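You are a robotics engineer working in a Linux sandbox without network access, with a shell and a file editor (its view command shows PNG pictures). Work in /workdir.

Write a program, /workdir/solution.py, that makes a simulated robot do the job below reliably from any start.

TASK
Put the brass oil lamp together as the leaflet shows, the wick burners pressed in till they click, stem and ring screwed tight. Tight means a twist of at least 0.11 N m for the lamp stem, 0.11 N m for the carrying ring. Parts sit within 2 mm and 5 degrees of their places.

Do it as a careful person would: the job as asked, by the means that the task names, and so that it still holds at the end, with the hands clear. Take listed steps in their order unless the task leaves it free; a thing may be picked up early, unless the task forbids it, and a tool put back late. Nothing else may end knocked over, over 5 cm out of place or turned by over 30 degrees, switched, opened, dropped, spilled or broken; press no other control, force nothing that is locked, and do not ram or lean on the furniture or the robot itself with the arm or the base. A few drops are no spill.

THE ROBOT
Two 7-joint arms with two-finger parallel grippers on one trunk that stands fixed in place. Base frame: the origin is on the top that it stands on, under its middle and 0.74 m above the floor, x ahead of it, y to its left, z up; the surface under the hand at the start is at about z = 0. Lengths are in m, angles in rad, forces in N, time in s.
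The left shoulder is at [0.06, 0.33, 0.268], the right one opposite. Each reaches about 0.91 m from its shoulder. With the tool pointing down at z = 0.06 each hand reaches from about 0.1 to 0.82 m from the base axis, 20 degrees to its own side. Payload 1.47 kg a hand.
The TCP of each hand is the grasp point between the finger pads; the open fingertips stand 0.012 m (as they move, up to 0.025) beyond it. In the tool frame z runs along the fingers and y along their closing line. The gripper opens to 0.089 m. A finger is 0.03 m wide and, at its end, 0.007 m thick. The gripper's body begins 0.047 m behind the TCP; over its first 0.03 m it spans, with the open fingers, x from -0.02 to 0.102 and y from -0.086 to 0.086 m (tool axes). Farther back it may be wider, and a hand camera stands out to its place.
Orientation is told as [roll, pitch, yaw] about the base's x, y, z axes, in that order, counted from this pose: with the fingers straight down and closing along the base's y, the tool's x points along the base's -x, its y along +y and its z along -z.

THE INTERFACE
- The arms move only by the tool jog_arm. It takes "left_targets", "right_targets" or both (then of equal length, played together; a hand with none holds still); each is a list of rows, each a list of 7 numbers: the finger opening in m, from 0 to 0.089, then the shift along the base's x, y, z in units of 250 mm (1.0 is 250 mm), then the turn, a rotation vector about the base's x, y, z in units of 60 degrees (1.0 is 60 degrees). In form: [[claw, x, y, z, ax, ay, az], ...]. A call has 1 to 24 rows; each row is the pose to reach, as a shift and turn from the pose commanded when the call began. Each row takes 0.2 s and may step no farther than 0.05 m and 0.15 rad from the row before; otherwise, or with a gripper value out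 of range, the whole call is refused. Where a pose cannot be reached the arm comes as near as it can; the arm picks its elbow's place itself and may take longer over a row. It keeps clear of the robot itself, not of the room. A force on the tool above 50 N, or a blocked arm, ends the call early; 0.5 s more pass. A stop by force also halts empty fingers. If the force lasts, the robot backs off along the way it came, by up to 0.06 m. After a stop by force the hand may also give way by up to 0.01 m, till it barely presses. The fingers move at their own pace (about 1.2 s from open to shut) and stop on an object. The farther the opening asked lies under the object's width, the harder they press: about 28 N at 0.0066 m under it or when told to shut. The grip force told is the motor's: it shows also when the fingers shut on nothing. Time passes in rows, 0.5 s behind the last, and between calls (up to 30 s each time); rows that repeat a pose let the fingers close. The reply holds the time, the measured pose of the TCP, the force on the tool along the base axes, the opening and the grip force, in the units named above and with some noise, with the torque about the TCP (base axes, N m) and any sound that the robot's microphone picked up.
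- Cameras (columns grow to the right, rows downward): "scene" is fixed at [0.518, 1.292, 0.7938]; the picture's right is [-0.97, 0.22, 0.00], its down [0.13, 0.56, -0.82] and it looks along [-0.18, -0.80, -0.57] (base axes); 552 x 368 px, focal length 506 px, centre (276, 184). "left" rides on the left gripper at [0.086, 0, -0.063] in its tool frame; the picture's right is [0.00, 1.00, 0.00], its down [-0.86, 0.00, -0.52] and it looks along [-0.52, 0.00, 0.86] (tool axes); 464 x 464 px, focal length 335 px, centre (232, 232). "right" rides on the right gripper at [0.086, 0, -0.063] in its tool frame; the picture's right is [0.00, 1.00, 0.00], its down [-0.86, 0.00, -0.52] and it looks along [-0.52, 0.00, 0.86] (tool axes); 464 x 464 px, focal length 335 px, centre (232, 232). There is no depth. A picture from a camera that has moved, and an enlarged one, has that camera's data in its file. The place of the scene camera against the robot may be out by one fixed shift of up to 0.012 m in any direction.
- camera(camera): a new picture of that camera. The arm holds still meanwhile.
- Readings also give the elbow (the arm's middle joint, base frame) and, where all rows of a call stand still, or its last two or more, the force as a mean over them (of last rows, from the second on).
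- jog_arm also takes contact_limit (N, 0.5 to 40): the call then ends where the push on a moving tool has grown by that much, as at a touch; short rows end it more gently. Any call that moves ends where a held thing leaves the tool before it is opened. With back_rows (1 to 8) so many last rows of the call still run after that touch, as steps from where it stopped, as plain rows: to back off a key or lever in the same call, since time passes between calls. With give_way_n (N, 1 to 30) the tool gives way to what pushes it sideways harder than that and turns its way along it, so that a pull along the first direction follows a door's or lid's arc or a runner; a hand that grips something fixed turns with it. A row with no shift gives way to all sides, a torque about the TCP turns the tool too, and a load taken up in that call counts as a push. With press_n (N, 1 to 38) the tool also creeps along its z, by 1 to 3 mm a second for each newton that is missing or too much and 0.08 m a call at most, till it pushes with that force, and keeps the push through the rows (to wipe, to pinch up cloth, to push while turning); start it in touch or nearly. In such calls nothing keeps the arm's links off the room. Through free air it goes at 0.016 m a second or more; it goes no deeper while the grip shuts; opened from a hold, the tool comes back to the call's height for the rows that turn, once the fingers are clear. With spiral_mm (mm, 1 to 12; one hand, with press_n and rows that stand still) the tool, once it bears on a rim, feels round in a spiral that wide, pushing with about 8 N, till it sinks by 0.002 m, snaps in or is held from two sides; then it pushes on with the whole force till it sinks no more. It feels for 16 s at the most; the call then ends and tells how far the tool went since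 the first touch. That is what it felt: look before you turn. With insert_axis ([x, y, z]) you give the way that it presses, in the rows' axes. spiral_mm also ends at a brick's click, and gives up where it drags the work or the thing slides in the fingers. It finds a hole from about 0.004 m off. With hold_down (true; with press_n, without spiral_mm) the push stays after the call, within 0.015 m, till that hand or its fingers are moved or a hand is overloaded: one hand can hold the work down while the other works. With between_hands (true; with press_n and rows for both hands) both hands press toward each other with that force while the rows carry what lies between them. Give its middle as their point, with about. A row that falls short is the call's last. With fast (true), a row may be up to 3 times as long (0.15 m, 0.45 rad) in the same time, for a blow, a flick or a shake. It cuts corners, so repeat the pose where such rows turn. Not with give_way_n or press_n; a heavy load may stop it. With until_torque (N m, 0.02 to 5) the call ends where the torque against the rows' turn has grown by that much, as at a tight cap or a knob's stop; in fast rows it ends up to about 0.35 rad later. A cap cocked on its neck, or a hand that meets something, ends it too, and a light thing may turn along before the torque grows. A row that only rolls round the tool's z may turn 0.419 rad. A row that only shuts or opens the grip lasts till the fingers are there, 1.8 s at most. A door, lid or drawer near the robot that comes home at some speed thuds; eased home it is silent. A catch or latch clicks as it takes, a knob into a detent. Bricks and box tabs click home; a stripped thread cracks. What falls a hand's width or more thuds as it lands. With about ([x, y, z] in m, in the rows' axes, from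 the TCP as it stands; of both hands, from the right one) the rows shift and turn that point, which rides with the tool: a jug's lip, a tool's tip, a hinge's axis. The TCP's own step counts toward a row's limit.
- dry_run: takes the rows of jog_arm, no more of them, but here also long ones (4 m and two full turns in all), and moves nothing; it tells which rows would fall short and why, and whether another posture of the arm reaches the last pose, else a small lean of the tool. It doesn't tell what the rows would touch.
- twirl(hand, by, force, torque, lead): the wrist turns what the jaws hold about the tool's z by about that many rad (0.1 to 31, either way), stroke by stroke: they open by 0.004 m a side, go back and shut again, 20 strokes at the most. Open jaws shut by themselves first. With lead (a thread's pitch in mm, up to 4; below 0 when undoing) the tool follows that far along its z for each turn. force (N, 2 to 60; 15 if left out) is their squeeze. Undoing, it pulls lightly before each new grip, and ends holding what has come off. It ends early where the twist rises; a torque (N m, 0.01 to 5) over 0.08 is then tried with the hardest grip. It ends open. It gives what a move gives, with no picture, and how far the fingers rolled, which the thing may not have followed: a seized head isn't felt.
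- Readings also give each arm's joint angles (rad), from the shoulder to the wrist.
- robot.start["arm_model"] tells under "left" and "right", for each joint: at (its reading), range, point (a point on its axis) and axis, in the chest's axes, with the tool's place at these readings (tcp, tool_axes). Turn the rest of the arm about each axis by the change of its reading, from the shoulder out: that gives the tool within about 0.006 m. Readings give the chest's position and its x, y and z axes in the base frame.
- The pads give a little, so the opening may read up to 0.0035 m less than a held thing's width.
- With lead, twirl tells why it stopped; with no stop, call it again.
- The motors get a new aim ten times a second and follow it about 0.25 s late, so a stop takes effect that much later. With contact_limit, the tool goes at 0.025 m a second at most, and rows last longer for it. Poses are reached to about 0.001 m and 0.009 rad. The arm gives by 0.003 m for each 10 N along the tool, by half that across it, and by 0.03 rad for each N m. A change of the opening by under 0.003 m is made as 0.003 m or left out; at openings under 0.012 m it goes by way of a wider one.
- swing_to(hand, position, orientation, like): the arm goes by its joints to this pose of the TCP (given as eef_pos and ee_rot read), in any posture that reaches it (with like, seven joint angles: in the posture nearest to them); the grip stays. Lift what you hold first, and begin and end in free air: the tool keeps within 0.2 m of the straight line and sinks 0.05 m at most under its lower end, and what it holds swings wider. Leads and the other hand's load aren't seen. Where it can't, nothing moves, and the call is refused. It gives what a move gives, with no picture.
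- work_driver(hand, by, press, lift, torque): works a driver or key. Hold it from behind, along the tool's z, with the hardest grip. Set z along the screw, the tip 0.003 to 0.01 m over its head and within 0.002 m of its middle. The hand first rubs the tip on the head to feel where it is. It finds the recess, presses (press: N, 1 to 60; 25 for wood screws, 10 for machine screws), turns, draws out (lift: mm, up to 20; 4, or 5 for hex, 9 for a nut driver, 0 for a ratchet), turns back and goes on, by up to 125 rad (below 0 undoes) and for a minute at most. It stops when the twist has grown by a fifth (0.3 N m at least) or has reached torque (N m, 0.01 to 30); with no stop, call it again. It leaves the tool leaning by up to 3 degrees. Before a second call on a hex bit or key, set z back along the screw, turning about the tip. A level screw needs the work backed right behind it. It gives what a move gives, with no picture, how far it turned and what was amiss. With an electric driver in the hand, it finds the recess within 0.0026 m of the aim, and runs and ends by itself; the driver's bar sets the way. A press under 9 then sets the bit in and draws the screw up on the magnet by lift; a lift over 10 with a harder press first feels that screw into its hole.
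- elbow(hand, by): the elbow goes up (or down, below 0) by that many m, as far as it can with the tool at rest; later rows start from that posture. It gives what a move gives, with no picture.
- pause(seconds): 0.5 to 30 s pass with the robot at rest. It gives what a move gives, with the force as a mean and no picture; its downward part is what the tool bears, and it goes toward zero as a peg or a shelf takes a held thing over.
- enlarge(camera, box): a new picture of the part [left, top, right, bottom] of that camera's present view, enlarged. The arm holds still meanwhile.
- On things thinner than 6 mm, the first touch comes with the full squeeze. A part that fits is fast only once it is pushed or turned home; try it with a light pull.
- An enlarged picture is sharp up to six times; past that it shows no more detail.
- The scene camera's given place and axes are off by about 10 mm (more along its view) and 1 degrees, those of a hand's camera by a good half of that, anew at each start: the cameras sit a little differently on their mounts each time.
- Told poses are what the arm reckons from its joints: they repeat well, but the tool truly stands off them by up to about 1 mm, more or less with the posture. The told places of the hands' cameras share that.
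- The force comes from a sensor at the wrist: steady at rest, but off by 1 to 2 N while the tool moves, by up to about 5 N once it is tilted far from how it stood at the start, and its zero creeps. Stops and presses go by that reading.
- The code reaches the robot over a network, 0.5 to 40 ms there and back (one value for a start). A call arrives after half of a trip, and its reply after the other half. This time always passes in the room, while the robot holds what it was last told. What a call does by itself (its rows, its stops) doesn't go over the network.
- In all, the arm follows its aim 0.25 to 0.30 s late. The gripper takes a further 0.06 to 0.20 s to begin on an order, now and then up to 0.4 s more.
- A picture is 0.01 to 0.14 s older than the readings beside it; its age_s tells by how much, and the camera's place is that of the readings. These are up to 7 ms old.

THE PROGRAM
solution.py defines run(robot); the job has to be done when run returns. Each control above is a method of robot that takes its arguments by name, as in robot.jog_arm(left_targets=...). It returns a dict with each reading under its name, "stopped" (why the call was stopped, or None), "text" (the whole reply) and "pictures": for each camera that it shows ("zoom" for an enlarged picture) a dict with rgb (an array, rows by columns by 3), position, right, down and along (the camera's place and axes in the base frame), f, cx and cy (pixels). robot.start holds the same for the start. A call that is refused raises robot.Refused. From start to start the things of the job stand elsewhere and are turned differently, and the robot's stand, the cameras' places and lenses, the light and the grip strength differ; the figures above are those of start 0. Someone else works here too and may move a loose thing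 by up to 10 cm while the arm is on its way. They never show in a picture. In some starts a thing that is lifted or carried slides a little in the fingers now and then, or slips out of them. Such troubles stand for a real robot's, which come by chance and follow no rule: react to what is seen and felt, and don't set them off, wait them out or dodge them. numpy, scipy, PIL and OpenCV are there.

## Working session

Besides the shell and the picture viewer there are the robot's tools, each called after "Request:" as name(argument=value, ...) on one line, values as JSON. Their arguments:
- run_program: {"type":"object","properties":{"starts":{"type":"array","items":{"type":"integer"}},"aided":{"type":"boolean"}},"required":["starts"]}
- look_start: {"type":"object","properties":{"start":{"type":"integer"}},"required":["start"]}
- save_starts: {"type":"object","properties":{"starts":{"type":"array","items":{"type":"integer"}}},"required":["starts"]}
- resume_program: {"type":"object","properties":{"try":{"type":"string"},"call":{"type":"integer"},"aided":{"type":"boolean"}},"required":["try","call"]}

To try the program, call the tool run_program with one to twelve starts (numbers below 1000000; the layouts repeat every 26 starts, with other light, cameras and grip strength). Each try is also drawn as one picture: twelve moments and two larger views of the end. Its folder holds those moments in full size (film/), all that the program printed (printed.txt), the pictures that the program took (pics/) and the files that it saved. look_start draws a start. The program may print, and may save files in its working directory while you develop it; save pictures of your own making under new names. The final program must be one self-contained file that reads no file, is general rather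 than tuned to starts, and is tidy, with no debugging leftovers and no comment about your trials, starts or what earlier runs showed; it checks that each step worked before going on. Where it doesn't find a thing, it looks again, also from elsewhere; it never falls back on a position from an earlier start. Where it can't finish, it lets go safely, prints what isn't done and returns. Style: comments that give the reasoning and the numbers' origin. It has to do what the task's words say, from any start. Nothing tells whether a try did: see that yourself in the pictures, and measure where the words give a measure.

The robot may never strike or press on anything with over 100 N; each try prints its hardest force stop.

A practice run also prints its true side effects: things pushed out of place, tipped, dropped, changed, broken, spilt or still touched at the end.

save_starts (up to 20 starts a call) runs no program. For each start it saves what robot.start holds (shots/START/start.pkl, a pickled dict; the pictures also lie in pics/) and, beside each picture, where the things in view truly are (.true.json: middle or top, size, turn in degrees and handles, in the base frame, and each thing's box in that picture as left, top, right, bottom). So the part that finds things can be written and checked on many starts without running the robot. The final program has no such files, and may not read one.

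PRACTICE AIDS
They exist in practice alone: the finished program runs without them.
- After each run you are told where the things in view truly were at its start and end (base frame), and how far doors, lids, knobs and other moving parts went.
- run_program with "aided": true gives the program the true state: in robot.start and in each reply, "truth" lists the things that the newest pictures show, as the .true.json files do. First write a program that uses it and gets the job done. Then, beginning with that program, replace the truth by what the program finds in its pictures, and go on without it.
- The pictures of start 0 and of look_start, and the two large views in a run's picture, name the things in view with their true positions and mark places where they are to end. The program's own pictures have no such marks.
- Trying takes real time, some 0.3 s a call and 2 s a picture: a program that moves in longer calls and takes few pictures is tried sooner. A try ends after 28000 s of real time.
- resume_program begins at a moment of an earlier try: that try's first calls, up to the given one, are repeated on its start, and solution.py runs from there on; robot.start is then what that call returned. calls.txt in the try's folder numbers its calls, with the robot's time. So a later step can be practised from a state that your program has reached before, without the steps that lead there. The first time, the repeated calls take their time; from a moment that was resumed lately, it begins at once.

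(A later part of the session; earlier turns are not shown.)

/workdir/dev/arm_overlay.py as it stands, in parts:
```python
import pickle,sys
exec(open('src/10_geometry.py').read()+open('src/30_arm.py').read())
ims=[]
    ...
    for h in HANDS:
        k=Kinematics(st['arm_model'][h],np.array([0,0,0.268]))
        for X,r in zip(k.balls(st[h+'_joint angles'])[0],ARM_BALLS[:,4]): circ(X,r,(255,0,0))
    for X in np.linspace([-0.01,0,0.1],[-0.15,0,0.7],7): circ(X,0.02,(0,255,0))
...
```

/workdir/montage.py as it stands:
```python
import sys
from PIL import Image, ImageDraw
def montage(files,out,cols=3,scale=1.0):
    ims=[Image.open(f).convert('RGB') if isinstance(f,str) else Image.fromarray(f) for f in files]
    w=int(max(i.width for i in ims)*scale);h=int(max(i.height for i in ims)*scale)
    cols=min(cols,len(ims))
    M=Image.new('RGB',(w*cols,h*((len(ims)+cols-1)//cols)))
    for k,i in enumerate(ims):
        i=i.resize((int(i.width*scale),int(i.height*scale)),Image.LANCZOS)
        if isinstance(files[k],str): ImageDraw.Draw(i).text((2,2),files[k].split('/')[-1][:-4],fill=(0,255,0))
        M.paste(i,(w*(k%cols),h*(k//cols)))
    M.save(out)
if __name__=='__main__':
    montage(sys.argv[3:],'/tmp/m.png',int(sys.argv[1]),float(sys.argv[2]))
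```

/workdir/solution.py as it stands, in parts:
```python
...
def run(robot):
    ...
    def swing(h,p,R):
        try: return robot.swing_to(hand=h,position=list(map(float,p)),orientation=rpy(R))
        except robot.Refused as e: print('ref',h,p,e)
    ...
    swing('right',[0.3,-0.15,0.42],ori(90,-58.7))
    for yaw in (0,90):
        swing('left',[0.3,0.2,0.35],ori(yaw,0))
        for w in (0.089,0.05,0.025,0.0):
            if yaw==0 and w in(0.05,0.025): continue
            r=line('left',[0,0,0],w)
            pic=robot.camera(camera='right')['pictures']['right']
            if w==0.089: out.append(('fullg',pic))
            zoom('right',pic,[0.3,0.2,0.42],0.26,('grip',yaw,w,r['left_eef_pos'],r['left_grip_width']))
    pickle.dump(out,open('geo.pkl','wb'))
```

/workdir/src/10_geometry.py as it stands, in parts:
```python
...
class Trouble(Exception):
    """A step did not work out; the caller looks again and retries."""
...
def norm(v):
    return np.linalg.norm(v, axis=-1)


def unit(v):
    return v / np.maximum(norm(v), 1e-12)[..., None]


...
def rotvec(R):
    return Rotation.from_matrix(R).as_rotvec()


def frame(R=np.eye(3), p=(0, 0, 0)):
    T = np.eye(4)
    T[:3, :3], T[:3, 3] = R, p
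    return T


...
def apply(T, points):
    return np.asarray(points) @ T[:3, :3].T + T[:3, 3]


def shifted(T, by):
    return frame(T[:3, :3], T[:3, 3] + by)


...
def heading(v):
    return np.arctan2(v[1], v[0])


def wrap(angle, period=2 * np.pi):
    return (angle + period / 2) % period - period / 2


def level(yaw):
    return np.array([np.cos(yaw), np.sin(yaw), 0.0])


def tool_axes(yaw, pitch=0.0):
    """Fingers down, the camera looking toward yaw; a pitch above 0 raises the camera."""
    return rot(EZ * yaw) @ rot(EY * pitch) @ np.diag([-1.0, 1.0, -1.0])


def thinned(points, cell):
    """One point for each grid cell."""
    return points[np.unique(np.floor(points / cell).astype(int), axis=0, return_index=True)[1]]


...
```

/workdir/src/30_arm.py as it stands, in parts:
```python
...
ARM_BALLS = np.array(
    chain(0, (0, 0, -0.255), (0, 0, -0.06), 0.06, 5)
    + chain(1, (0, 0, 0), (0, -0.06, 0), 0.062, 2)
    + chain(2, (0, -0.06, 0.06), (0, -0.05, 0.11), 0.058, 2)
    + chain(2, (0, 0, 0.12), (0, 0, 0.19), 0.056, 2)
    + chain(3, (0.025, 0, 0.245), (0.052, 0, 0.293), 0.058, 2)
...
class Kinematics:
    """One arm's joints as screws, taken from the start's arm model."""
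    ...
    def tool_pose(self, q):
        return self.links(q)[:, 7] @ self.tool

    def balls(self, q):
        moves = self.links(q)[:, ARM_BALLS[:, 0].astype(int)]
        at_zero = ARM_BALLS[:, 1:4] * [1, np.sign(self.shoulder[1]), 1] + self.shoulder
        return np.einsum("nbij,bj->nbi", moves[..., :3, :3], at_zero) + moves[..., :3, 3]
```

View /tmp/m.png

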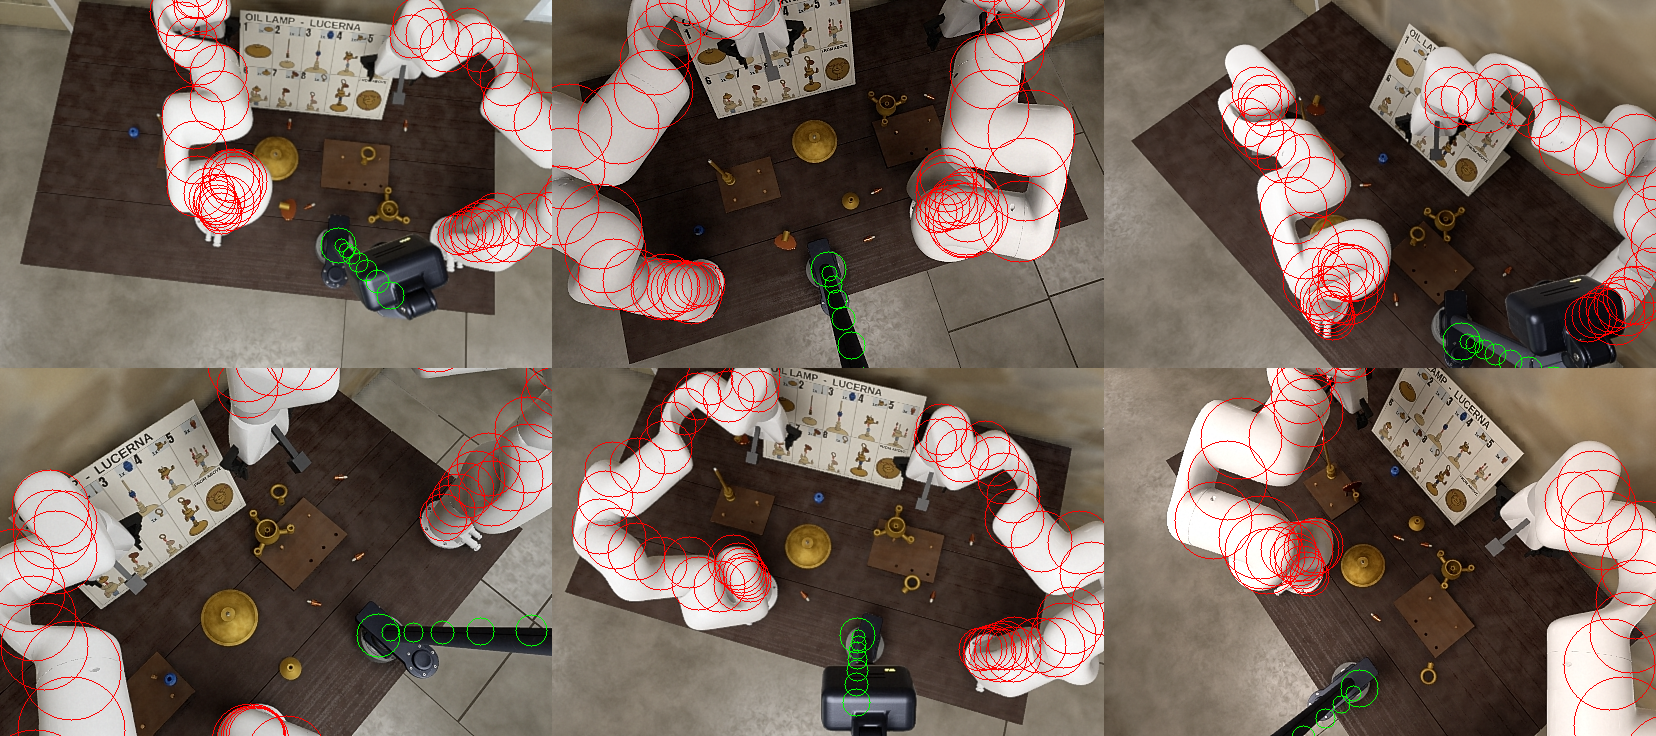

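```bash
cd /workdir; cat > src/20_parts.py <<'E'
# ---------------------------------------------------------------- the kit
# Sizes in mm, measured from enlarged side and top views.  Each part's origin is the
# middle of its lower end on the lamp, with z up the stem.

def lathe(colour, profile, at=(0, 0), sides=48):
    """A turned shape from (radius, height) pairs, as convex slices."""
    a = np.arange(sides) * 2 * np.pi / sides
    rings = [np.c_[at[0] + r * np.cos(a), at[1] + r * np.sin(a), np.full(sides, z)] for r, z in profile]
    return slices(colour, rings)


def pipe(colour, path, radius, normal):
    """A round bar along a path that lies in the plane with the given normal."""
    path = np.array(path, float)
    a = np.arange(16)[:, None] * np.pi / 8
    across = unit(np.cross(np.gradient(path, axis=0), normal))
    return slices(colour, [p + radius * (np.cos(a) * normal + np.sin(a) * c) for p, c in zip(path, across)])


def slices(colour, rings):
    return [(colour, np.vstack(pair) * MM) for pair in zip(rings, rings[1:])]


def skin(piece, step=1.5 * MM):
    """Points all over a slice: its wall and its two ends."""
    a, b = np.split(piece, 2)
    shares = np.linspace(0, 1, int(max(norm(a[1] - a[0]), norm(b[1] - b[0])) / step) + 2)
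    a, b = (np.vstack([r + s * (np.roll(r, 1, 0) - r) for s in shares]) for r in (a, b))
    return np.vstack([np.linspace(p, q, int(norm(p - q).max() / step) + 2).reshape(-1, 3)
                      for p, q in ((a, b), (a, a.mean(0)), (b, b.mean(0)))])


class Shape:
    """grips: (from z, to z, width) of the stretches that the fingers may hold.
    rests: the directions of the part that can point up when it lies on a flat top.
    fold: it looks the same after 1/fold of a turn about z (0: after any turn)."""

    def __init__(self, name, pieces, grips, rests, fold=0):
        self.name, self.pieces, self.fold = name, pieces, fold
        self.grips = np.array(grips) * MM
        self.rests = unit(np.array(rests, float))
        self.corners = np.vstack([points for _, points in pieces])
        self.cloud = thinned(np.vstack([skin(points) for _, points in pieces]), 1.5 * MM)
        self.sparse = thinned(self.cloud, 4 * MM)
        self.middle = EZ * self.corners[:, 2].max() / 2
        self.reach = norm(self.corners - self.middle).max()
        self.height = self.corners[:, 2].max()


CUP_RADIUS, CUP_TOP = 55 * MM, 39 * MM
CUPS = [CUP_RADIUS * level(a * DEG) + CUP_TOP * EZ for a in (270, 30, 150)]


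def font_pieces():
    pieces = lathe("brass", [(9.5, 0), (9.5, 4), (19, 8), (26.5, 15), (29, 24), (27.5, 33), (23, 43), (23, 50)])
    for cup in CUPS:
        out = level(heading(cup))
        pieces += lathe("brass", [(6, 19), (8.5, 23), (8.5, 39)], cup[:2] / MM, 24)
        pieces += pipe("brass", [r * out + z * EZ for r, z in ((24, 18), (38, 16.5), (48, 18), (55, 22))],
                       5.4, np.cross(EZ, out))
    return pieces


def shield_pieces():
    a = np.arange(12) * np.pi / 6
    disc = [np.c_[31 * np.cos(a), np.full(12, y), 25 + 22 * np.sin(a)] for y in (30, 31.8)]
    strut = [np.array([(-3, y, 12.5), (3, y, 12.5), (3, y, 18.5), (-3, y, 18.5)]) for y in (8, 30)]
    return slices("copper", disc) + slices("brass", strut) + lathe("brass", [(9, 0), (9, 26)])


def ring_pieces():
    a = np.arange(25) * np.pi / 12
    return (lathe("brass", [(8, 0), (8, 14), (5, 18)])
            + pipe("brass", np.c_[18 * np.sin(a), 0 * a, 36.5 - 18 * np.cos(a)], 4, EY))


FOOT = Shape("lamp foot",
             lathe("brass", [(65, 0), (65, 4), (60, 7), (40, 14), (24, 24), (14, 33), (16, 36), (16, 40)])
             + lathe("pale", [(4, 40), (4, 51), (3, 52)]),
             [(36, 40, 32)], [EZ])
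STEM = Shape("lamp stem",
             lathe("brass", [(13.7, 0), (13.7, 2.5), (11.3, 5), (12.6, 8), (12.6, 30), (7.7, 39),
                             (11, 42), (11, 46), (4, 46), (4, 197)])
             + lathe("pale", [(3, 197), (3, 205), (2.2, 206)]),
             [(48, 196, 8), (8, 30, 25)], [EZ, (1, 0, -0.055)])
BEAD = Shape("glazed bead",
             lathe("blue", [(9, 0), (9, 2.5), (8, 5), (13, 10), (13, 22), (8, 27), (9, 29.5), (9, 32)]),
             [(10, 22, 26)], [EZ, EX])
FONT = Shape("oil font", font_pieces(), [(19, 31, 58)],
             [EZ, (0, -0.56, 0.83), -EZ, (0, -0.6, -0.8)], fold=3)
BURNER = Shape("wick burner",
               lathe("copper", [(3.2, 0), (4, 1), (4, 10), (7, 10), (7, 20), (4, 23)])
               + lathe("pale", [(3, 23), (3, 30), (1.8, 33)]),
               [(10, 20, 14)], [EX, EZ])
LID = Shape("font lid",
            lathe("brass", [(19, 0), (19, 5), (24, 5), (24, 7), (8, 16.5), (8, 30)]),
            [(17, 30, 16)], [EZ, (0.82, 0, -0.57), -EZ])
SHIELD = Shape("light shield", shield_pieces(), [(0, 26, 18)],
               [-EY, (0, -0.08, 1), (0.82, 0.57, 0), (-0.82, 0.57, 0), (0, 0.47, -0.88)], fold=1)
RING = Shape("carrying ring", ring_pieces(), [(0, 14, 16)], [(0, 1, -0.09), EZ], fold=2)

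# Shape and count of everything on the table, the most conspicuous first.
KIT = {"foot": FOOT, "stem": STEM, "font": FONT, "shield": SHIELD, "lid": LID, "ring": RING, "bead": BEAD,
       "burner 1": BURNER, "burner 2": BURNER, "burner 3": BURNER}


E
cat >> src/30_arm.py <<'E'
E
python3 - <<'E'
s=open('src/30_arm.py').read()
a=s.index('    def balls(self')
s=s[:a]+'''    def balls(self, links):
        moves = links[:, ARM_BALLS[:, 0].astype(int)]
        at_zero = ARM_BALLS[:, 1:4] * [1, np.sign(self.shoulder[1]), 1] + self.shoulder
        return np.einsum("nbij,bj->nbi", moves[..., :3, :3], at_zero) + moves[..., :3, 3]

    def jacobian(self, links):
        """Tool speed for each joint's speed; turns are weighed with a 0.3 m lever."""
        R, p = links[:, :7, :3, :3], links[:, :7, :3, 3]
        axes = np.einsum("njab,jb->nja", R, self.axes[:7])
        points = np.einsum("njab,jb->nja", R, self.points[:7]) + p
        tcp = (links[:, 7] @ self.tool)[:, None, :3, 3]
        return np.concatenate([np.cross(axes, tcp - points), 0.3 * axes], 2).transpose(0, 2, 1)

    def solve(self, goals, seeds, rounds=25):
        """Damped least squares from each seed to its goal: the postures, and which arrived."""
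        q = np.atleast_2d(seeds).astype(float)
        goals = np.broadcast_to(goals, (len(q), 4, 4))
        busy = np.arange(len(q))
        for _ in range(rounds):
            links = self.links(q[busy])
            T, goal = links[:, 7] @ self.tool, goals[busy]
            error = np.c_[goal[:, :3, 3] - T[:, :3, 3],
                          0.3 * rotvec(goal[:, :3, :3] @ T[:, :3, :3].transpose(0, 2, 1))]
            far = norm(error) > 1e-4
            busy, error = busy[far], error[far]
            if not len(busy):
                break
            J = self.jacobian(links[far])
            damping = (1e-5 + 0.02 * norm(error) ** 2)[:, None, None] * np.eye(6)
            step = (J.transpose(0, 2, 1) @ np.linalg.solve(J @ J.transpose(0, 2, 1) + damping, error[..., None]))[..., 0]
            q[busy] += step / np.maximum(1, np.abs(step).max(1) / 0.7)[:, None]
        arrived = np.ones(len(q), bool)
        arrived[busy] = False
        return q, arrived

    def postures(self, goals, extra):
        """Postures for each goal, from seeds with the elbow swung out by several amounts and
        the wrist either way round.  Gives the postures and the goal that each belongs to."""
        sense = self.axes[0, 2]
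        spread = np.array([(swing, 0.2, -0.8 * swing, 1.7, roll, 1.1, 0)
                           for swing in (-1.4, -0.7, 0, 0.7, 1.4) for roll in (-1.3, 1.3)]
                          + [(swing, -0.6, -0.5 * swing, 2.4, 0, 1.3, 0) for swing in (-1, 1)])
        seeds = np.repeat(np.vstack([spread, extra])[None], len(goals), 0)
        for seed, goal in zip(seeds, goals):
            seed[:-1, 0] += sense * heading(apply(goal, [0, 0, -0.25]) - self.shoulder)
        owner = np.repeat(np.arange(len(goals)), seeds.shape[1])
        seeds, goals = seeds.reshape(-1, 7), np.array(goals)[owner]
        offset = self.tool_pose(seeds)[:, :3, :3].transpose(0, 2, 1) @ goals[:, :3, :3]
        seeds[:, 6] += sense * np.arctan2(offset[:, 1, 0] - offset[:, 0, 1], offset[:, 0, 0] + offset[:, 1, 1])
        q, arrived = self.solve(goals, seeds)
        centre = (self.low + self.high) / 2
        q = wrap(q - centre) + centre
        keep = arrived & (self.slack(q) > 0.05)
        return q[keep], owner[keep]

    def slack(self, q):
        return np.minimum(q - self.low, self.high - q).min(-1)

    def strain(self, q):
        """0 for an easy posture; above 1 near a joint's end or a singularity."""
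        least = np.linalg.svd(self.jacobian(self.links(q)), compute_uv=False)[:, -1]
        return np.maximum(0, 0.4 - self.slack(q)) / 0.3 + np.maximum(0, 0.09 - least) / 0.05


def fingertip(opening):
    """How far the fingertips stand beyond the TCP: they swing on 55 mm links, from 12 mm
    when open to 25 mm at most."""
    return np.sqrt(0.055 ** 2 - (opening / 2 - 0.009) ** 2) - 0.030


def hand_boxes(opening, shut_to=None):
    """The gripper as boxes (low corner, high corner) in the tool frame, measured from pictures
    taken by the other hand.  With shut_to they cover the fingers' way to that opening."""
    inner, half = (opening if shut_to is None else shut_to) / 2, opening / 2
    tip, short = max(fingertip(opening), fingertip(2 * inner)), fingertip(opening)
    finger = [[(-0.015, inner, short - 0.041), (0.015, half + 0.007, tip)],
              [(-0.009, inner + 0.007, short - 0.041), (0.009, half + 0.015, tip - 0.009)],
              [(-0.014, inner + 0.003, short - 0.055), (0.014, half + 0.024, tip - 0.040)],
              [(-0.014, 0.008 + 0.4 * inner, -0.078), (0.014, min(half + 0.053, 0.087), tip - 0.053)]]
    other = [[(a[0], -b[1], a[2]), (b[0], -a[1], b[2])] for a, b in finger]
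    body = [[(-0.024, -0.053, -0.080), (0.024, 0.053, -0.047)],
            [(-0.039, -0.053, -0.160), (0.039, 0.053, -0.080)],
            [(-0.057, -0.030, -0.121), (-0.030, 0.030, -0.081)],   # the box opposite the camera
            [(0.075, -0.014, -0.100), (0.112, 0.014, -0.064)],     # the camera
            [(0.035, -0.006, -0.135), (0.080, 0.006, -0.090)]]     # its bracket
    return np.array(finger + other + body)


def box_corners(box):
    return np.array(list(itertools.product(*box.T)))


def box_distance(boxes, points):
    """Least distance of the points from the boxes; below 0 inside."""
    if not len(points):
        return 1.0
    out = np.maximum(boxes[:, None, 0] - points, points - boxes[:, None, 1])
    return (norm(np.maximum(out, 0)) + np.minimum(out.max(-1), 0)).min()


def hand_balls(opening):
    """A coarser cover of the gripper, for travel: (x, y, z, radius) in the tool frame."""
    half = opening / 2
    fingers = [(0, s * y, z, r) for s in (-1, 1) for y, z, r in
               ((half + 0.004, 0.008, 0.021), (half + 0.01, -0.02, 0.02), (half + 0.027, -0.05, 0.024))]
    body = [(0, y, z, r) for y in (-0.022, 0.022) for z, r in ((-0.075, 0.038), (-0.125, 0.044))]
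    return np.array(fingers + body + [(-0.035, 0, -0.1, 0.036), (0.094, 0, -0.082, 0.024), (0.06, 0, -0.11, 0.02)])


'''
open('src/30_arm.py','w').write(s)
E
cat > src/40_world.py <<'E'
# ---------------------------------------------------------------- what stands in the way

# The camera post between the arms, as balls (x, y, z, radius) fitted to the scene pictures.
POST = np.array([(0, 0, 0.015, 0.052), (0, 0, 0.055, 0.05), (0.035, 0, 0.08, 0.035), (-0.06, 0, 0.07, 0.04)]
                + [(*p, 0.026) for p in np.linspace((-0.01, 0, 0.1), (-0.15, 0, 0.7), 18)]
                + [(-0.14, 0, 0.77, 0.08)])


def ball_gaps(centres, radii, others):
    """Least gap between each set of balls (n x m x 3) and the fixed balls (k x 4)."""
    squares = (centres ** 2).sum(-1)[..., None] + (others[:, :3] ** 2).sum(-1) - 2 * centres @ others[:, :3].T
    return (np.sqrt(np.maximum(squares, 0)) - radii[:, None] - others[:, 3]).min((1, 2))


class World:
    """Where the parts and the furniture were last seen."""

    def __init__(self):
        self.poses = {}                        # parts that are not in a hand
        self.furniture = np.zeros((0, 3))      # points on the leaflet and the boards
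        self.leaflet = None
        self.boards = []
        self.wall = (EX, 0.62)                 # (normal, distance), until the leaflet is seen
        self._tree = (None, None)

    def points(self, without=(), near=None, within=0.25):
        clouds = [apply(T, KIT[name].sparse) for name, T in self.poses.items() if name not in without]
        points = np.vstack(clouds + [self.furniture])
        return points if near is None else points[norm(points - near) < within]

    def distance(self, centres, radii):
        """Least gap between each set of balls and the parts, furniture, table and wall."""
        key = (len(self.furniture), [(name, T.tobytes()) for name, T in self.poses.items()])
        if key != self._tree[0]:
            self._tree = (key, cKDTree(thinned(np.vstack([self.points(), -EZ]), 0.007)))
        things = self._tree[1].query(centres, distance_upper_bound=0.11)[0]
        flats = np.minimum(centres[..., 2], self.wall[1] - centres @ self.wall[0])
        return (np.minimum(things, flats) - radii).min(1)

    def hand_gap(self, tool, boxes, points):
        """Finer than distance(), for work close to things: the gripper's gap to the points."""
        local = apply(inv(tool), points)
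        close = ((local > boxes[:, 0].min(0) - 0.012) & (local < boxes[:, 1].max(0) + 0.012)).all(1)
        return min(box_distance(boxes, local[close]), 0.012)


E
cat > src/50_motion.py <<'E'
# ---------------------------------------------------------------- moving an arm

OPEN = 0.089
TRAVEL_GAP = 0.015


class Arm:
    def __init__(self, robot, hand, readings, world):
        self.robot, self.hand, self.readings, self.world = robot, hand, readings, world
        self.kin = Kinematics(robot.start["arm_model"][hand], np.array(robot.start["chest position"]))
        self.other = None
        self.asked = OPEN              # the opening last asked for
        self.load = None               # (name, pose in the tool frame) of the part held
        self.mount = np.zeros(6)       # correction of the camera's told place and axes

    # -- readings

    def call(self, control, **arguments):
        reply = getattr(self.robot, control)(**arguments)
        self.readings.update(reply)
        return reply

    def reading(self, name):
        return np.array(self.readings[f"{self.hand}_{name}"])

    @property
    def q(self):
        return self.reading("joint angles")

    @property
    def pose(self):
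        R = Rotation.from_euler("xyz", self.reading("ee_rot")).as_matrix() @ tool_axes(0)
        return frame(R, self.reading("eef_pos"))

    @property
    def width(self):
        return float(self.reading("grip_width"))

    # -- clearance

    def tool_balls(self, opening=None):
        balls = hand_balls(self.width if opening is None else opening)
        if self.load:
            points = apply(self.load[1], thinned(KIT[self.load[0]].sparse, 0.016))
            balls = np.vstack([balls, np.c_[points, np.full(len(points), 0.012)]])
        return balls

    def body(self, q=None):
        """All the balls of this arm in one posture."""
        links = self.kin.links(self.q if q is None else q)
        tool = self.tool_balls()
        return np.vstack([np.c_[self.kin.balls(links)[0], ARM_BALLS[:, 4]],
                          np.c_[apply(links[0, 7] @ self.kin.tool, tool[:, :3]), tool[:, 3]]])

    def clearance(self, q, working=False, opening=None, other_q=None):
        """Least gap of each posture to anything.  A working gripper's gap to things on the table
        is left to World.hand_gap."""
        links = self.kin.links(q)
        arm, radii, link = self.kin.balls(links), ARM_BALLS[:, 4], ARM_BALLS[:, 0]
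        T, balls = links[:, 7] @ self.kin.tool, self.tool_balls(opening)
        tool = np.einsum("nij,bj->nbi", T[:, :3, :3], balls[:, :3]) + T[:, None, :3, 3]

        def from_link(first):
            return np.concatenate([arm[:, link >= first], tool], 1), np.r_[radii[link >= first], balls[:, 3]]

        gaps = [ball_gaps(*from_link(2), np.vstack([POST, self.other.body(other_q)]))]
        if working:
            gaps.append(self.world.distance(arm[:, link >= 1], radii[link >= 1]))
            gaps.append((self.world.wall[1] - tool @ self.world.wall[0] - balls[:, 3]).min(1))
        else:
            gaps.append(self.world.distance(*from_link(1)))
        for first, inner in ((5, link <= 2), (7, (link == 3) | (link == 4))):
            centres, sizes = from_link(first)
            apart = norm(centres[:, :, None] - arm[:, None, inner]) - sizes[:, None] - radii[inner]
            gaps.append(apart.min((1, 2)) + 0.008)      # the balls are about that much too large
        return np.min(gaps, 0)

    # -- travel by the joints

    def route(self, goal):
        """Postures to pass on a clear way to the goal: two trees grown toward each other."""
        start = self.q
        ends = self.clearance(np.array([start, goal]))

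        def clear(a, b):
            q = np.linspace(a, b, int(np.abs(b - a).max() / 0.04) + 2)
            # An end that stands close to something may be left and reached, with a growing gap.
            need = np.minimum(*(g - 0.003 + 0.03 * norm(q - e) for g, e in zip(ends, (start, goal))))
            need = np.minimum(need, TRAVEL_GAP)
            return all((self.clearance(q[s]) >= need[s]).all() for s in (slice(1, None, 6), slice(None)))

        if clear(start, goal):
            return [goal]
        rng = np.random.default_rng(0)
        trees = [[[start]], [[goal]]]
        for n in range(500):
            middle = start + rng.random() * (goal - start) + [0, -0.2, 0, -0.2, 0, 0, 0]    # biased upward
            sample = np.clip(middle + rng.normal(0, min(0.2 + n / 100, 1.1), 7), self.kin.low + 0.1, self.kin.high - 0.1)
            if self.clearance(sample)[0] < 2 * TRAVEL_GAP or self.kin.strain(sample[None])[0] > 1.2:
                continue
            joined = []
            for tree in trees:
                for path in sorted(tree, key=lambda p: norm(p[-1] - sample) + len(p))[:3]:
                    if clear(path[-1], sample):
                        tree.append(path + [sample])
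                        joined.append(path)
                        break
            if len(joined) == 2:
                return joined[0][1:] + [sample] + joined[1][::-1]
        raise Trouble(f"no clear way for the {self.hand} arm")

    def swing(self, goal, depth=0):
        """One straight stretch in joint space, cut up where swing_to would not take it whole."""
        start = self.q
        way = self.kin.tool_pose(np.linspace(start, goal, 15))
        p = way[:, :3, 3]
        if depth > 2 or (norm(p - np.linspace(p[0], p[-1], 15)).max() < 0.15 and p[:, 2].min() > p[[0, -1], 2].min() - 0.03):
            angles = Rotation.from_matrix(way[-1, :3, :3] @ tool_axes(0)).as_euler("xyz")
            try:
                reply = self.call("swing_to", hand=self.hand, position=p[-1].tolist(),
                                  orientation=angles.tolist(), like=goal.tolist())
            except self.robot.Refused as why:
                if depth > 1:
                    raise Trouble(f"the {self.hand} arm refused a swing: {why}") from None
            else:
                if reply["stopped"]:
                    raise Trouble(f"the {self.hand} arm was stopped: {reply['stopped']}")
                return
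        self.swing((start + goal) / 2, depth + 1)
        self.swing(goal, depth + 1)

    def go(self, goal):
        if np.abs(goal - self.q).max() > 0.01:
            for q in self.route(goal):
                self.swing(q)

    def follow(self, q, poses):
        """The postures that the tool's straight way through the poses leads to from each of q."""
        steps, good = [q], np.ones(len(q), bool)
        for goals in poses:
            q, arrived = self.kin.solve(goals, q, 8)
            good &= arrived & (np.abs(q - steps[-1]).max(1) < 1.0)
            steps.append(q)
        return np.stack(steps, 1), good

    def best_postures(self, ways, opening=0.03, other_q=None):
        """For each way (equally long lists of tool poses): its cost, and its postures; the cost is
        infinite where the arm cannot go that way."""
        ways = np.array(ways)
        costs, best = np.full(len(ways), np.inf), np.zeros(ways.shape[:2] + (7,))
        q, owner = self.kin.postures(ways[:, 0], self.q)
        if len(q):
            q, good = self.follow(q, ways[owner, 1:].swapaxes(0, 1))
            flat = q.reshape(-1, 7)
            room = self.clearance(flat, True, opening, other_q).reshape(len(q), -1).min(1)
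            strain = self.kin.strain(flat).reshape(len(q), -1).max(1)
            cost = strain ** 2 + (np.maximum(0, 0.045 - room) / 0.03) ** 2 + 0.03 * norm(q[:, -1] - self.q)
            for i in np.flatnonzero(good & (room > 0.012) & (strain < 1.15)):
                if cost[i] < costs[owner[i]]:
                    costs[owner[i]], best[owner[i]] = cost[i], q[i]
        return costs, best

    # -- straight moves of the tool

    def jog(self, shift=(0, 0, 0), turn=(0, 0, 0), step=0.02, turn_step=0.12, rest=0, **options):
        """Shift and turn from the present aim, in even rows; rest adds rows that stand still."""
        shift, turn = np.array(shift, float), np.array(turn, float)
        count = max(1, int(np.ceil(max(norm(shift) / step, norm(turn) / turn_step))))
        done = 0
        while True:
            n = min(count - done, 24 - rest)
            shares = np.r_[1:n + 1, [n] * rest] / count
            rows = [[self.asked, *(s * shift / 0.25).tolist(), *(s * turn / (60 * DEG)).tolist()] for s in shares]
            reply = self.call("jog_arm", **{f"{self.hand}_targets": rows}, **options)
            done += n
            if reply["stopped"] or done == count:
                return reply

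    def move(self, goal, step=0.02, exact=False, **options):
        """Straight to a pose in free air; exact takes out the servo's last millimetre."""
        for attempt in range(3):
            here = self.pose
            reply = self.jog(goal[:3, 3] - here[:3, 3], rotvec(goal[:3, :3] @ here[:3, :3].T), step, **options)
            if reply["stopped"]:
                raise Trouble(f"the {self.hand} arm was stopped: {reply['stopped']}")
            distance, angle = gap(self.pose, goal)
            if distance < (0.3 if exact else 2.5) * MM and angle < (0.5 if exact else 1.5) * DEG:
                return
            if attempt and distance > 5 * MM:
                break
        if distance > 2.5 * MM or angle > 1.5 * DEG:
            raise Trouble(f"the {self.hand} arm fell short by {distance / MM:.0f} mm")

    def grip(self, opening):
        self.asked = float(np.clip(opening, 0, OPEN))
        self.jog(rest=1)


E
cat > build.sh <<'E'
#!/bin/bash
# usage: build.sh [extra dev files appended]
cd /workdir; cat src/*.py "$@" > solution.py; python3 -m py_compile solution.py
E
chmod +x build.sh
cat > dev/log.py <<'E'

# ---- dev logging
import time as _t
np.set_printoptions(precision=4,suppress=True,linewidth=200)
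_LOG=open('log.txt','w');_N=[0];_T0=_t.time()
def dbg(*a):
    print(*a,file=_LOG,flush=True)
_print=print
def print(*a,**k):
    _print(*a,**k)
    if 'file' not in k: _print('>>',*a,file=_LOG,flush=True)
_call=Arm.call
_STD=('clock','eef_pos','ee_rot','ft_force','moment','grip_width','finger_force','joint angles','elbow','chest ','joints allow')
def _lcall(self,control,**a):
    _N[0]+=1
    s={k:(v if not k.endswith('targets') else f"{len(v)}x w{v[-1][0]:.3f} {np.round(np.array(v[-1][1:4])*250,1)} {np.round(np.array(v[-1][4:])*60,1)}") for k,v in a.items() if k not in('like','position','orientation','hand','box','camera')}
    try: r=_call(self,control,**a)
    except Exception as e:
        dbg(_N[0],self.hand[0],control,'REFUSED',e,np.array(a.get('like',0)),self.q);_N[0]-=1;raise
    ex=[l for l in r['text'].split('\n') if not any(k in l.split(':')[0] for k in _STD)]
    if control in('camera','enlarge'): dbg(f"#{_N[0]} {self.hand[0]} {control}");return r
    dq=f" dq{np.abs(self.q-a['like']).max():.2f}" if 'like' in a else ''
    dbg(f"#{_N[0]} t{self.readings['clock']:.0f}/{_t.time()-_T0:.0f} {self.hand[0]} {control}",*[v if k.endswith('targets') else f"{k}={np.round(v,3)}" for k,v in s.items()],'->',np.round(self.reading('eef_pos')*1000,1),'F',self.reading('ft_force'),'M',self.reading('moment'),f"w{self.width*1000:.1f}/{self.reading('finger_force'):.0f}N{dq}",*ex)
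    return r
Arm.call=_lcall
def truth(robot,name=None):
    out={}
    for c in('scene','left','right'):
        _N[0]+=1
        for t in robot.camera(camera=c).get('truth',[]): out[t['name'],tuple(t['centre'])]=t
    o=[t for t in out.values() if name is None or t['name'] in name]
    dbg('TRUTH',[(t['name'],t['centre'],t['yaw'],t['tilt']) for t in o])
    return o
E
cat > dev/expbase.py <<'E'
def setup(robot):
    world=World();rd=dict(robot.start)
    L,R=[Arm(robot,h,rd,world) for h in HANDS];L.other=R;R.other=L
    world.wall=(EX,0.7)
    world.furniture=np.array([[0.505+0.15*s,y,0.265*s] for s in np.linspace(0,1,20) for y in np.linspace(0,0.44,30)])
    return world,L,R
def goto(a,*alts):
    c,q=a.best_postures(alts);i=np.argmin(c);dbg('cost',c[i],q[i,-1]);assert np.isfinite(c[i]);a.go(q[i,-1]);return alts[i]
def way(T,*hs): return [T]+[shifted(T,EZ*h) for h in hs]
E
cat > dev/e1.py <<'E'
def run(robot):
    world,L,R=setup(robot)
    foot=np.array([0.386,0.149,0]);stem=np.array([0.31,0.485,0.01])
    world.poses={'stem':frame(p=stem),'foot':frame(p=foot)}
    goto(R,*[[frame(tool_axes(y),[0.3,-0.45,0.35])] for y in np.arange(8)*.78])
    L.grip(0.03)
    w=goto(L,*[way(frame(tool_axes(y),stem+EZ*0.188),0.06) for y in np.arange(8)*.78])
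    L.move(w[0],exact=True);L.grip(0);L.call('pause',seconds=0.5);L.jog(EZ*0.06);L.call('pause',seconds=0.5)
    L.move(frame(w[0][:3,:3],foot+EZ*(0.188+0.058)),exact=True)
    truth(robot,'lamp stem lamp foot')
    L.jog(-EZ*0.02,step=0.001,contact_limit=3)
    L.jog(rest=2)
    truth(robot,'lamp stem lamp foot')
    L.jog(rest=2,press_n=6,spiral_mm=4)
    truth(robot,'lamp stem lamp foot')
    for i in range(3):
        r=L.call('twirl',hand='left',by=20,force=20,torque=0.16,lead=1.25)
        truth(robot,'lamp stem lamp foot')
E
./build.sh dev/log.py dev/expbase.py dev/e1.py
```

```text
(no output)
```

Request:
run_program(starts=[23], aided=true)

```text
start 23: the program ran to its end; ended at 218 s after 37 calls; force stops 0; side effects: none; picture: runs/006_start23/film.png
truly, at the start (base frame, m): lamp foot middle [0.386, 0.149, 0.026], turned 76.0 degrees; glazed bead middle [0.263, 0.272, 0.016], turned -81.0 degrees; oil font middle [0.316, -0.045, 0.041], turned 91.0 degrees; font lid middle [0.174, 0.182, 0.015], turned -72.0 degrees; light shield middle [0.399, 0.289, 0.02], turned -117.0 degrees; lamp stem middle [0.31, 0.485, 0.113], turned -90.0 degrees; wick burner middle [0.178, 0.078, 0.007], turned 55.0 degrees; wick burner middle [0.444, 0.029, 0.007], turned 58.0 degrees; wick burner middle [0.124, -0.091, 0.007], turned -102.0 degrees; carrying ring middle [0.417, -0.082, 0.006], turned -13.0 degrees; leaflet middle [0.601, 0.223, 0.133], turned -94.0 degrees
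truly, at the end (base frame, m): lamp foot middle [0.387, 0.148, 0.026], turned 77.0 degrees; glazed bead middle [0.263, 0.272, 0.016], turned -81.0 degrees; oil font middle [0.316, -0.045, 0.041], turned 91.0 degrees; font lid middle [0.174, 0.182, 0.015], turned -72.0 degrees; light shield middle [0.399, 0.289, 0.02], turned -117.0 degrees; lamp stem middle [0.387, 0.148, 0.143], turned -73.0 degrees; wick burner middle [0.178, 0.078, 0.007], turned 55.0 degrees; wick burner middle [0.444, 0.029, 0.007], turned 58.0 degrees; wick burner middle [0.124, -0.091, 0.007], turned -102.0 degrees; carrying ring middle [0.417, -0.082, 0.006], turned -13.0 degrees; leaflet middle [0.601, 0.223, 0.133], turned -94.0 degrees
```

```bash
cd /workdir; cat $(ls -d runs/*|tail -1)/log.txt
```

```text
cost 0.0362849602373196 [-0.1501 -0.7303 -0.1994  2.2933 -0.1324  1.5687 -2.6178]
#1 t2/2 r swing_to -> [ 301.7 -449.2  349.5] F [ 0.   0.2 -0.3] M [-0.01  0.01  0.01] w88.8/0N dq0.01
#2 t4/3 l jog_arm 2x w0.030 [0. 0. 0.] [0. 0. 0.] -> [365.9 283.6 315.9] F [-0.1  0.1  0. ] M [-0.02 -0.02  0.  ] w30.0/0N left_mean force: [-0.05, -0.01, 0.01] right_mean force: [0.06, 0.1, -0.2]
cost 0.021899735096278582 [ 0.7942 -1.2191 -0.8449  2.4347 -0.7886  1.7141 -2.0805]
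#3 t6/4 l swing_to -> [309.6 486.  257. ] F [-0.2  0.1  0.1] M [-0.01 -0.03  0.  ] w30.0/0N dq0.01
#4 t7/4 l jog_arm 3x w0.030 [  0.4  -1.  -59. ] [ 0.2 -0.2  0. ] -> [310.3 484.1 198.3] F [0.  0.  0.2] M [ 0.   -0.01  0.  ] w30.0/0N
#5 t8/5 l jog_arm 1x w0.030 [-0.3  0.9 -0.3] [0.  0.2 0. ] -> [309.8 484.8 198.5] F [0.  0.1 0.3] M [-0.02 -0.01 -0.01] w30.0/0N
#6 t8/5 l jog_arm 1x w0.030 [ 0.2  0.2 -0.5] [-0.   0.2  0. ] -> [309.9 484.9 198.6] F [-0.1  0.  -0.1] M [ 0.   -0.02  0.  ] w30.0/0N
#7 t10/7 l jog_arm 2x w0.000 [0. 0. 0.] [0. 0. 0.] -> [310.  484.7 198.5] F [ 0.2 -0.4  0.1] M [-0.06 -0.04  0.  ] w7.9/28N left_mean force: [0.14, -0.21, 0.09] right_mean force: [0.13, 0.06, -0.21]
#8 t11/7 l pause seconds=0.5 -> [310.  484.7 198.5] F [ 0.4 -0.4  0. ] M [-0.08 -0.05  0.  ] w7.9/28N left_mean force: [0.32, -0.45, 0.12] right_mean force: [0.11, 0.07, -0.24]
#9 t12/8 l jog_arm 3x w0.000 [ 0.  0. 60.] [0. 0. 0.] -> [310.6 484.6 258.6] F [-0.1  0.1 -2. ] M [-0.02 -0.02  0.  ] w7.9/28N
#10 t13/9 l pause seconds=0.5 -> [310.3 485.  258.1] F [-0.2  0.1 -2.1] M [-0.02 -0.03  0.  ] w7.9/28N left_mean force: [-0.18, 0.06, -2.02] right_mean force: [0.1, 0.08, -0.19]
#11 t17/13 l jog_arm 18x w0.000 [  75.7 -336.   -12.1] [-0.4 -0.1 -0. ] -> [386.  149.2 246.4] F [ 0.   0.1 -1.7] M [-0.02 -0.01  0.  ] w7.9/28N
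#12 t18/13 l jog_arm 1x w0.000 [ 0.  -0.2 -0.4] [ 0.4 -0.  -0. ] -> [385.6 149.1 245.5] F [ 0.  -0.1 -1.8] M [0.   0.01 0.  ] w7.9/28N
#13 t19/14 l jog_arm 1x w0.000 [ 0.4 -0.1  0.5] [-0.4  0.  -0.1] -> [386.2 148.7 245.8] F [-0.2  0.  -1.8] M [ 0.   -0.03  0.  ] w7.9/28N
TRUTH [('lamp foot', [0.386, 0.149, 0.026], 76.0, 0), ('lamp stem', [0.386, 0.148, 0.16], -90.0, 1)]
#17 t22/18 l jog_arm 20x w0.000 [ -0.  -0. -20.] [0. 0. 0.] contact_limit=3 -> [386.1 148.9 233.7] F [ 0.6 -0.3 -2.5] M [-0.02  0.02  0.01] w7.9/28N stopped in row 14 (left hand): the force on the tool changed by as much as was asked; the commanded pose now lies on the row's line, as far along as the tool got
#18 t23/19 l jog_arm 3x w0.000 [0. 0. 0.] [0. 0. 0.] -> [386.2 148.9 233.7] F [ 0.5 -0.1 -2.8] M [-0.04  0.03  0.01] w7.9/28N left_mean force: [0.5, -0.17, -2.78] right_mean force: [0.11, 0.05, -0.24]
TRUTH [('lamp foot', [0.386, 0.149, 0.026], 76.0, 0), ('lamp stem', [0.386, 0.149, 0.148], -90.0, 0)]
#22 t40/38 l jog_arm 3x w0.000 [0. 0. 0.] [0. 0. 0.] press_n=6 spiral_mm=4 -> [386.3 147.8 233.9] F [ 2.8 -4.4  5. ] M [-0.06  0.03  0.01] w7.9/28N left_mean force: [-0.66, -0.18, 4.15] right_mean force: [0.14, 0.01, -0.26] the left tool went since the first touch: [0.0, -0.0007, -0.0002]
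TRUTH [('lamp foot', [0.387, 0.147, 0.026], 77.0, 0), ('lamp stem', [0.387, 0.148, 0.148], -90.0, 0)]
#26 t102/94 l twirl by=20 force=20 torque=0.16 lead=1.25 -> [386.3 148.  228.5] F [ 0.  -0.1  0.1] M [0.   0.01 0.01] w14.4/0N left_mean force: [0.11, 0.09, 0.02] right_mean force: [-0.01, -0.18, -0.56] fingers rolled: 17.453 strokes: 7
TRUTH [('lamp foot', [0.387, 0.148, 0.026], 77.0, 0), ('lamp stem', [0.387, 0.148, 0.145], -1.0, 0)]
#30 t150/138 l twirl by=20 force=20 torque=0.16 lead=1.25 -> [387.1 148.1 226.5] F [-0.1  0.   0.3] M [-0.01  0.    0.  ] w14.4/0N left_mean force: [-0.07, 0.02, 0.33] right_mean force: [0.04, -0.08, -0.51] fingers rolled: 7.679 strokes: 5 stopped: it turns too hard, or the strokes slip, at about 0.10 N m
TRUTH [('lamp foot', [0.387, 0.148, 0.026], 77.0, 0), ('lamp stem', [0.387, 0.148, 0.143], -71.0, 0)]
#34 t218/193 l twirl by=20 force=20 torque=0.16 lead=1.25 -> [387.  147.9 224.7] F [0.2 0.  0.2] M [-0.01  0.03  0.01] w14.4/0N left_mean force: [0.14, -0.04, 0.2] right_mean force: [0.17, 0.05, -0.55] fingers rolled: 16.109 strokes: 6
TRUTH [('lamp foot', [0.387, 0.148, 0.026], 77.0, 0), ('lamp stem', [0.387, 0.148, 0.143], -73.0, 0)]
```

```bash
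cd /workdir; tail -5 runs/006_start23/calls.txt; sed -i "s/_STD=('clock',/_STD=('mean force','clock',/" dev/log.py
cat > dev/e2.py <<'E'
def tool_at(p,yaw,pitch,off):
    R=tool_axes(yaw,pitch*DEG);return frame(R,p-R@np.array(off)*MM)
def run(robot):
    world,L,R=setup(robot)
    foot=np.array([0.387,0.148,0])
    world.poses={'stem':frame(p=foot+EZ*.04),'foot':frame(p=foot),'shield':frame(p=[.399,.289,0]),'lid':frame(p=[.174,.182,0])}
    L.grip(0.045);L.jog(EZ*0.08)
    Y=np.arange(12)*30*DEG
    w=goto(L,*[way(tool_at(foot+EZ*0.062,y,-40,(0,0,8)),0.1,0.24) for y in Y[[0,11,1]]])
    L.move(w[0],exact=True,step=0.01);L.grip(0);L.call('pause',seconds=0.5)
    ab=(foot+EZ*0.062-L.pose[:3,3]).tolist()
    for i in range(4): L.jog(turn=-EZ*3*DEG,turn_step=1*DEG,about=ab,rest=2)
    truth(robot,'lamp stem lamp foot')
    L.jog(-EZ*0.003,rest=2)
    for i in range(6):
        L.jog(turn=-EZ*3*DEG,turn_step=1*DEG,about=ab,rest=2)
        if abs(L.reading('moment')[2])>0.3: break
    truth(robot,'lamp stem lamp foot')
    L.grip(0.045);L.jog(EZ*0.24)
    # bead
    b=np.array([0.263,0.272,0.018])
    w=goto(L,*[way(tool_at(b,y,-38,(2,0,17)),0.08) for y in Y[[8,9]]])
    L.move(w[0],exact=True,step=0.01);L.grip(0);L.call('camera',camera='left');L.jog(EZ*0.27);L.call('pause',seconds=0.5)
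    w=goto(L,*[way(tool_at(foot+EZ*0.104,y,-38,(2,0,17)),0.1,0.18) for y in Y])
    L.move(shifted(w[0],EZ*0.166),exact=True);L.call('camera',camera='left')
    truth(robot,'glazed bead lamp stem')
    L.jog(-EZ*0.17,step=0.003,contact_limit=4)
    truth(robot,'glazed bead lamp stem')
    L.grip(0.075);L.jog(EZ*0.2)
    goto(L,*[[frame(tool_axes(y),[0.3,0.55,0.35])] for y in Y])
    # font: arms at -89, 31, 151
    f=np.array([0.316,-0.045,0.016])+0.01375*level(91*DEG+90*DEG)*0
    R.grip(0.075)
    goto(R,*[[tool_at(f+EZ*.25,y,31,(0,0,0))] for y in Y]);R.call('camera',camera='right')
E
./build.sh dev/log.py dev/expbase.py dev/e2.py
```

```text
33 150.3 s camera
34 217.9 s twirl
35 217.9 s camera
36 217.9 s camera
37 218.0 s camera
```

Request:
resume_program(try="006_start23", call=30, aided=true)

```text
start 23: the program ran to its end; ended at 213 s after 52 calls; force stops 0; side effects: none; picture: runs/007_start23/film.png
truly, at the start (base frame, m): lamp foot middle [0.386, 0.149, 0.026], turned 76.0 degrees; glazed bead middle [0.263, 0.272, 0.016], turned -81.0 degrees; oil font middle [0.316, -0.045, 0.041], turned 91.0 degrees; font lid middle [0.174, 0.182, 0.015], turned -72.0 degrees; light shield middle [0.399, 0.289, 0.02], turned -117.0 degrees; lamp stem middle [0.31, 0.485, 0.113], turned -90.0 degrees; wick burner middle [0.178, 0.078, 0.007], turned 55.0 degrees; wick burner middle [0.444, 0.029, 0.007], turned 58.0 degrees; wick burner middle [0.124, -0.091, 0.007], turned -102.0 degrees; carrying ring middle [0.417, -0.082, 0.006], turned -13.0 degrees; leaflet middle [0.601, 0.223, 0.133], turned -94.0 degrees
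truly, at the end (base frame, m): lamp foot middle [0.389, 0.147, 0.026], turned 74.0 degrees; glazed bead middle [0.388, 0.147, 0.102], turned -60.0 degrees; oil font middle [0.316, -0.045, 0.041], turned 91.0 degrees; font lid middle [0.174, 0.182, 0.015], turned -72.0 degrees; light shield middle [0.399, 0.289, 0.02], turned -117.0 degrees; lamp stem middle [0.389, 0.147, 0.143], turned -92.0 degrees; wick burner middle [0.178, 0.078, 0.007], turned 55.0 degrees; wick burner middle [0.444, 0.029, 0.007], turned 58.0 degrees; wick burner middle [0.124, -0.091, 0.007], turned -102.0 degrees; carrying ring middle [0.417, -0.082, 0.006], turned -13.0 degrees; leaflet middle [0.601, 0.223, 0.133], turned -94.0 degrees
```

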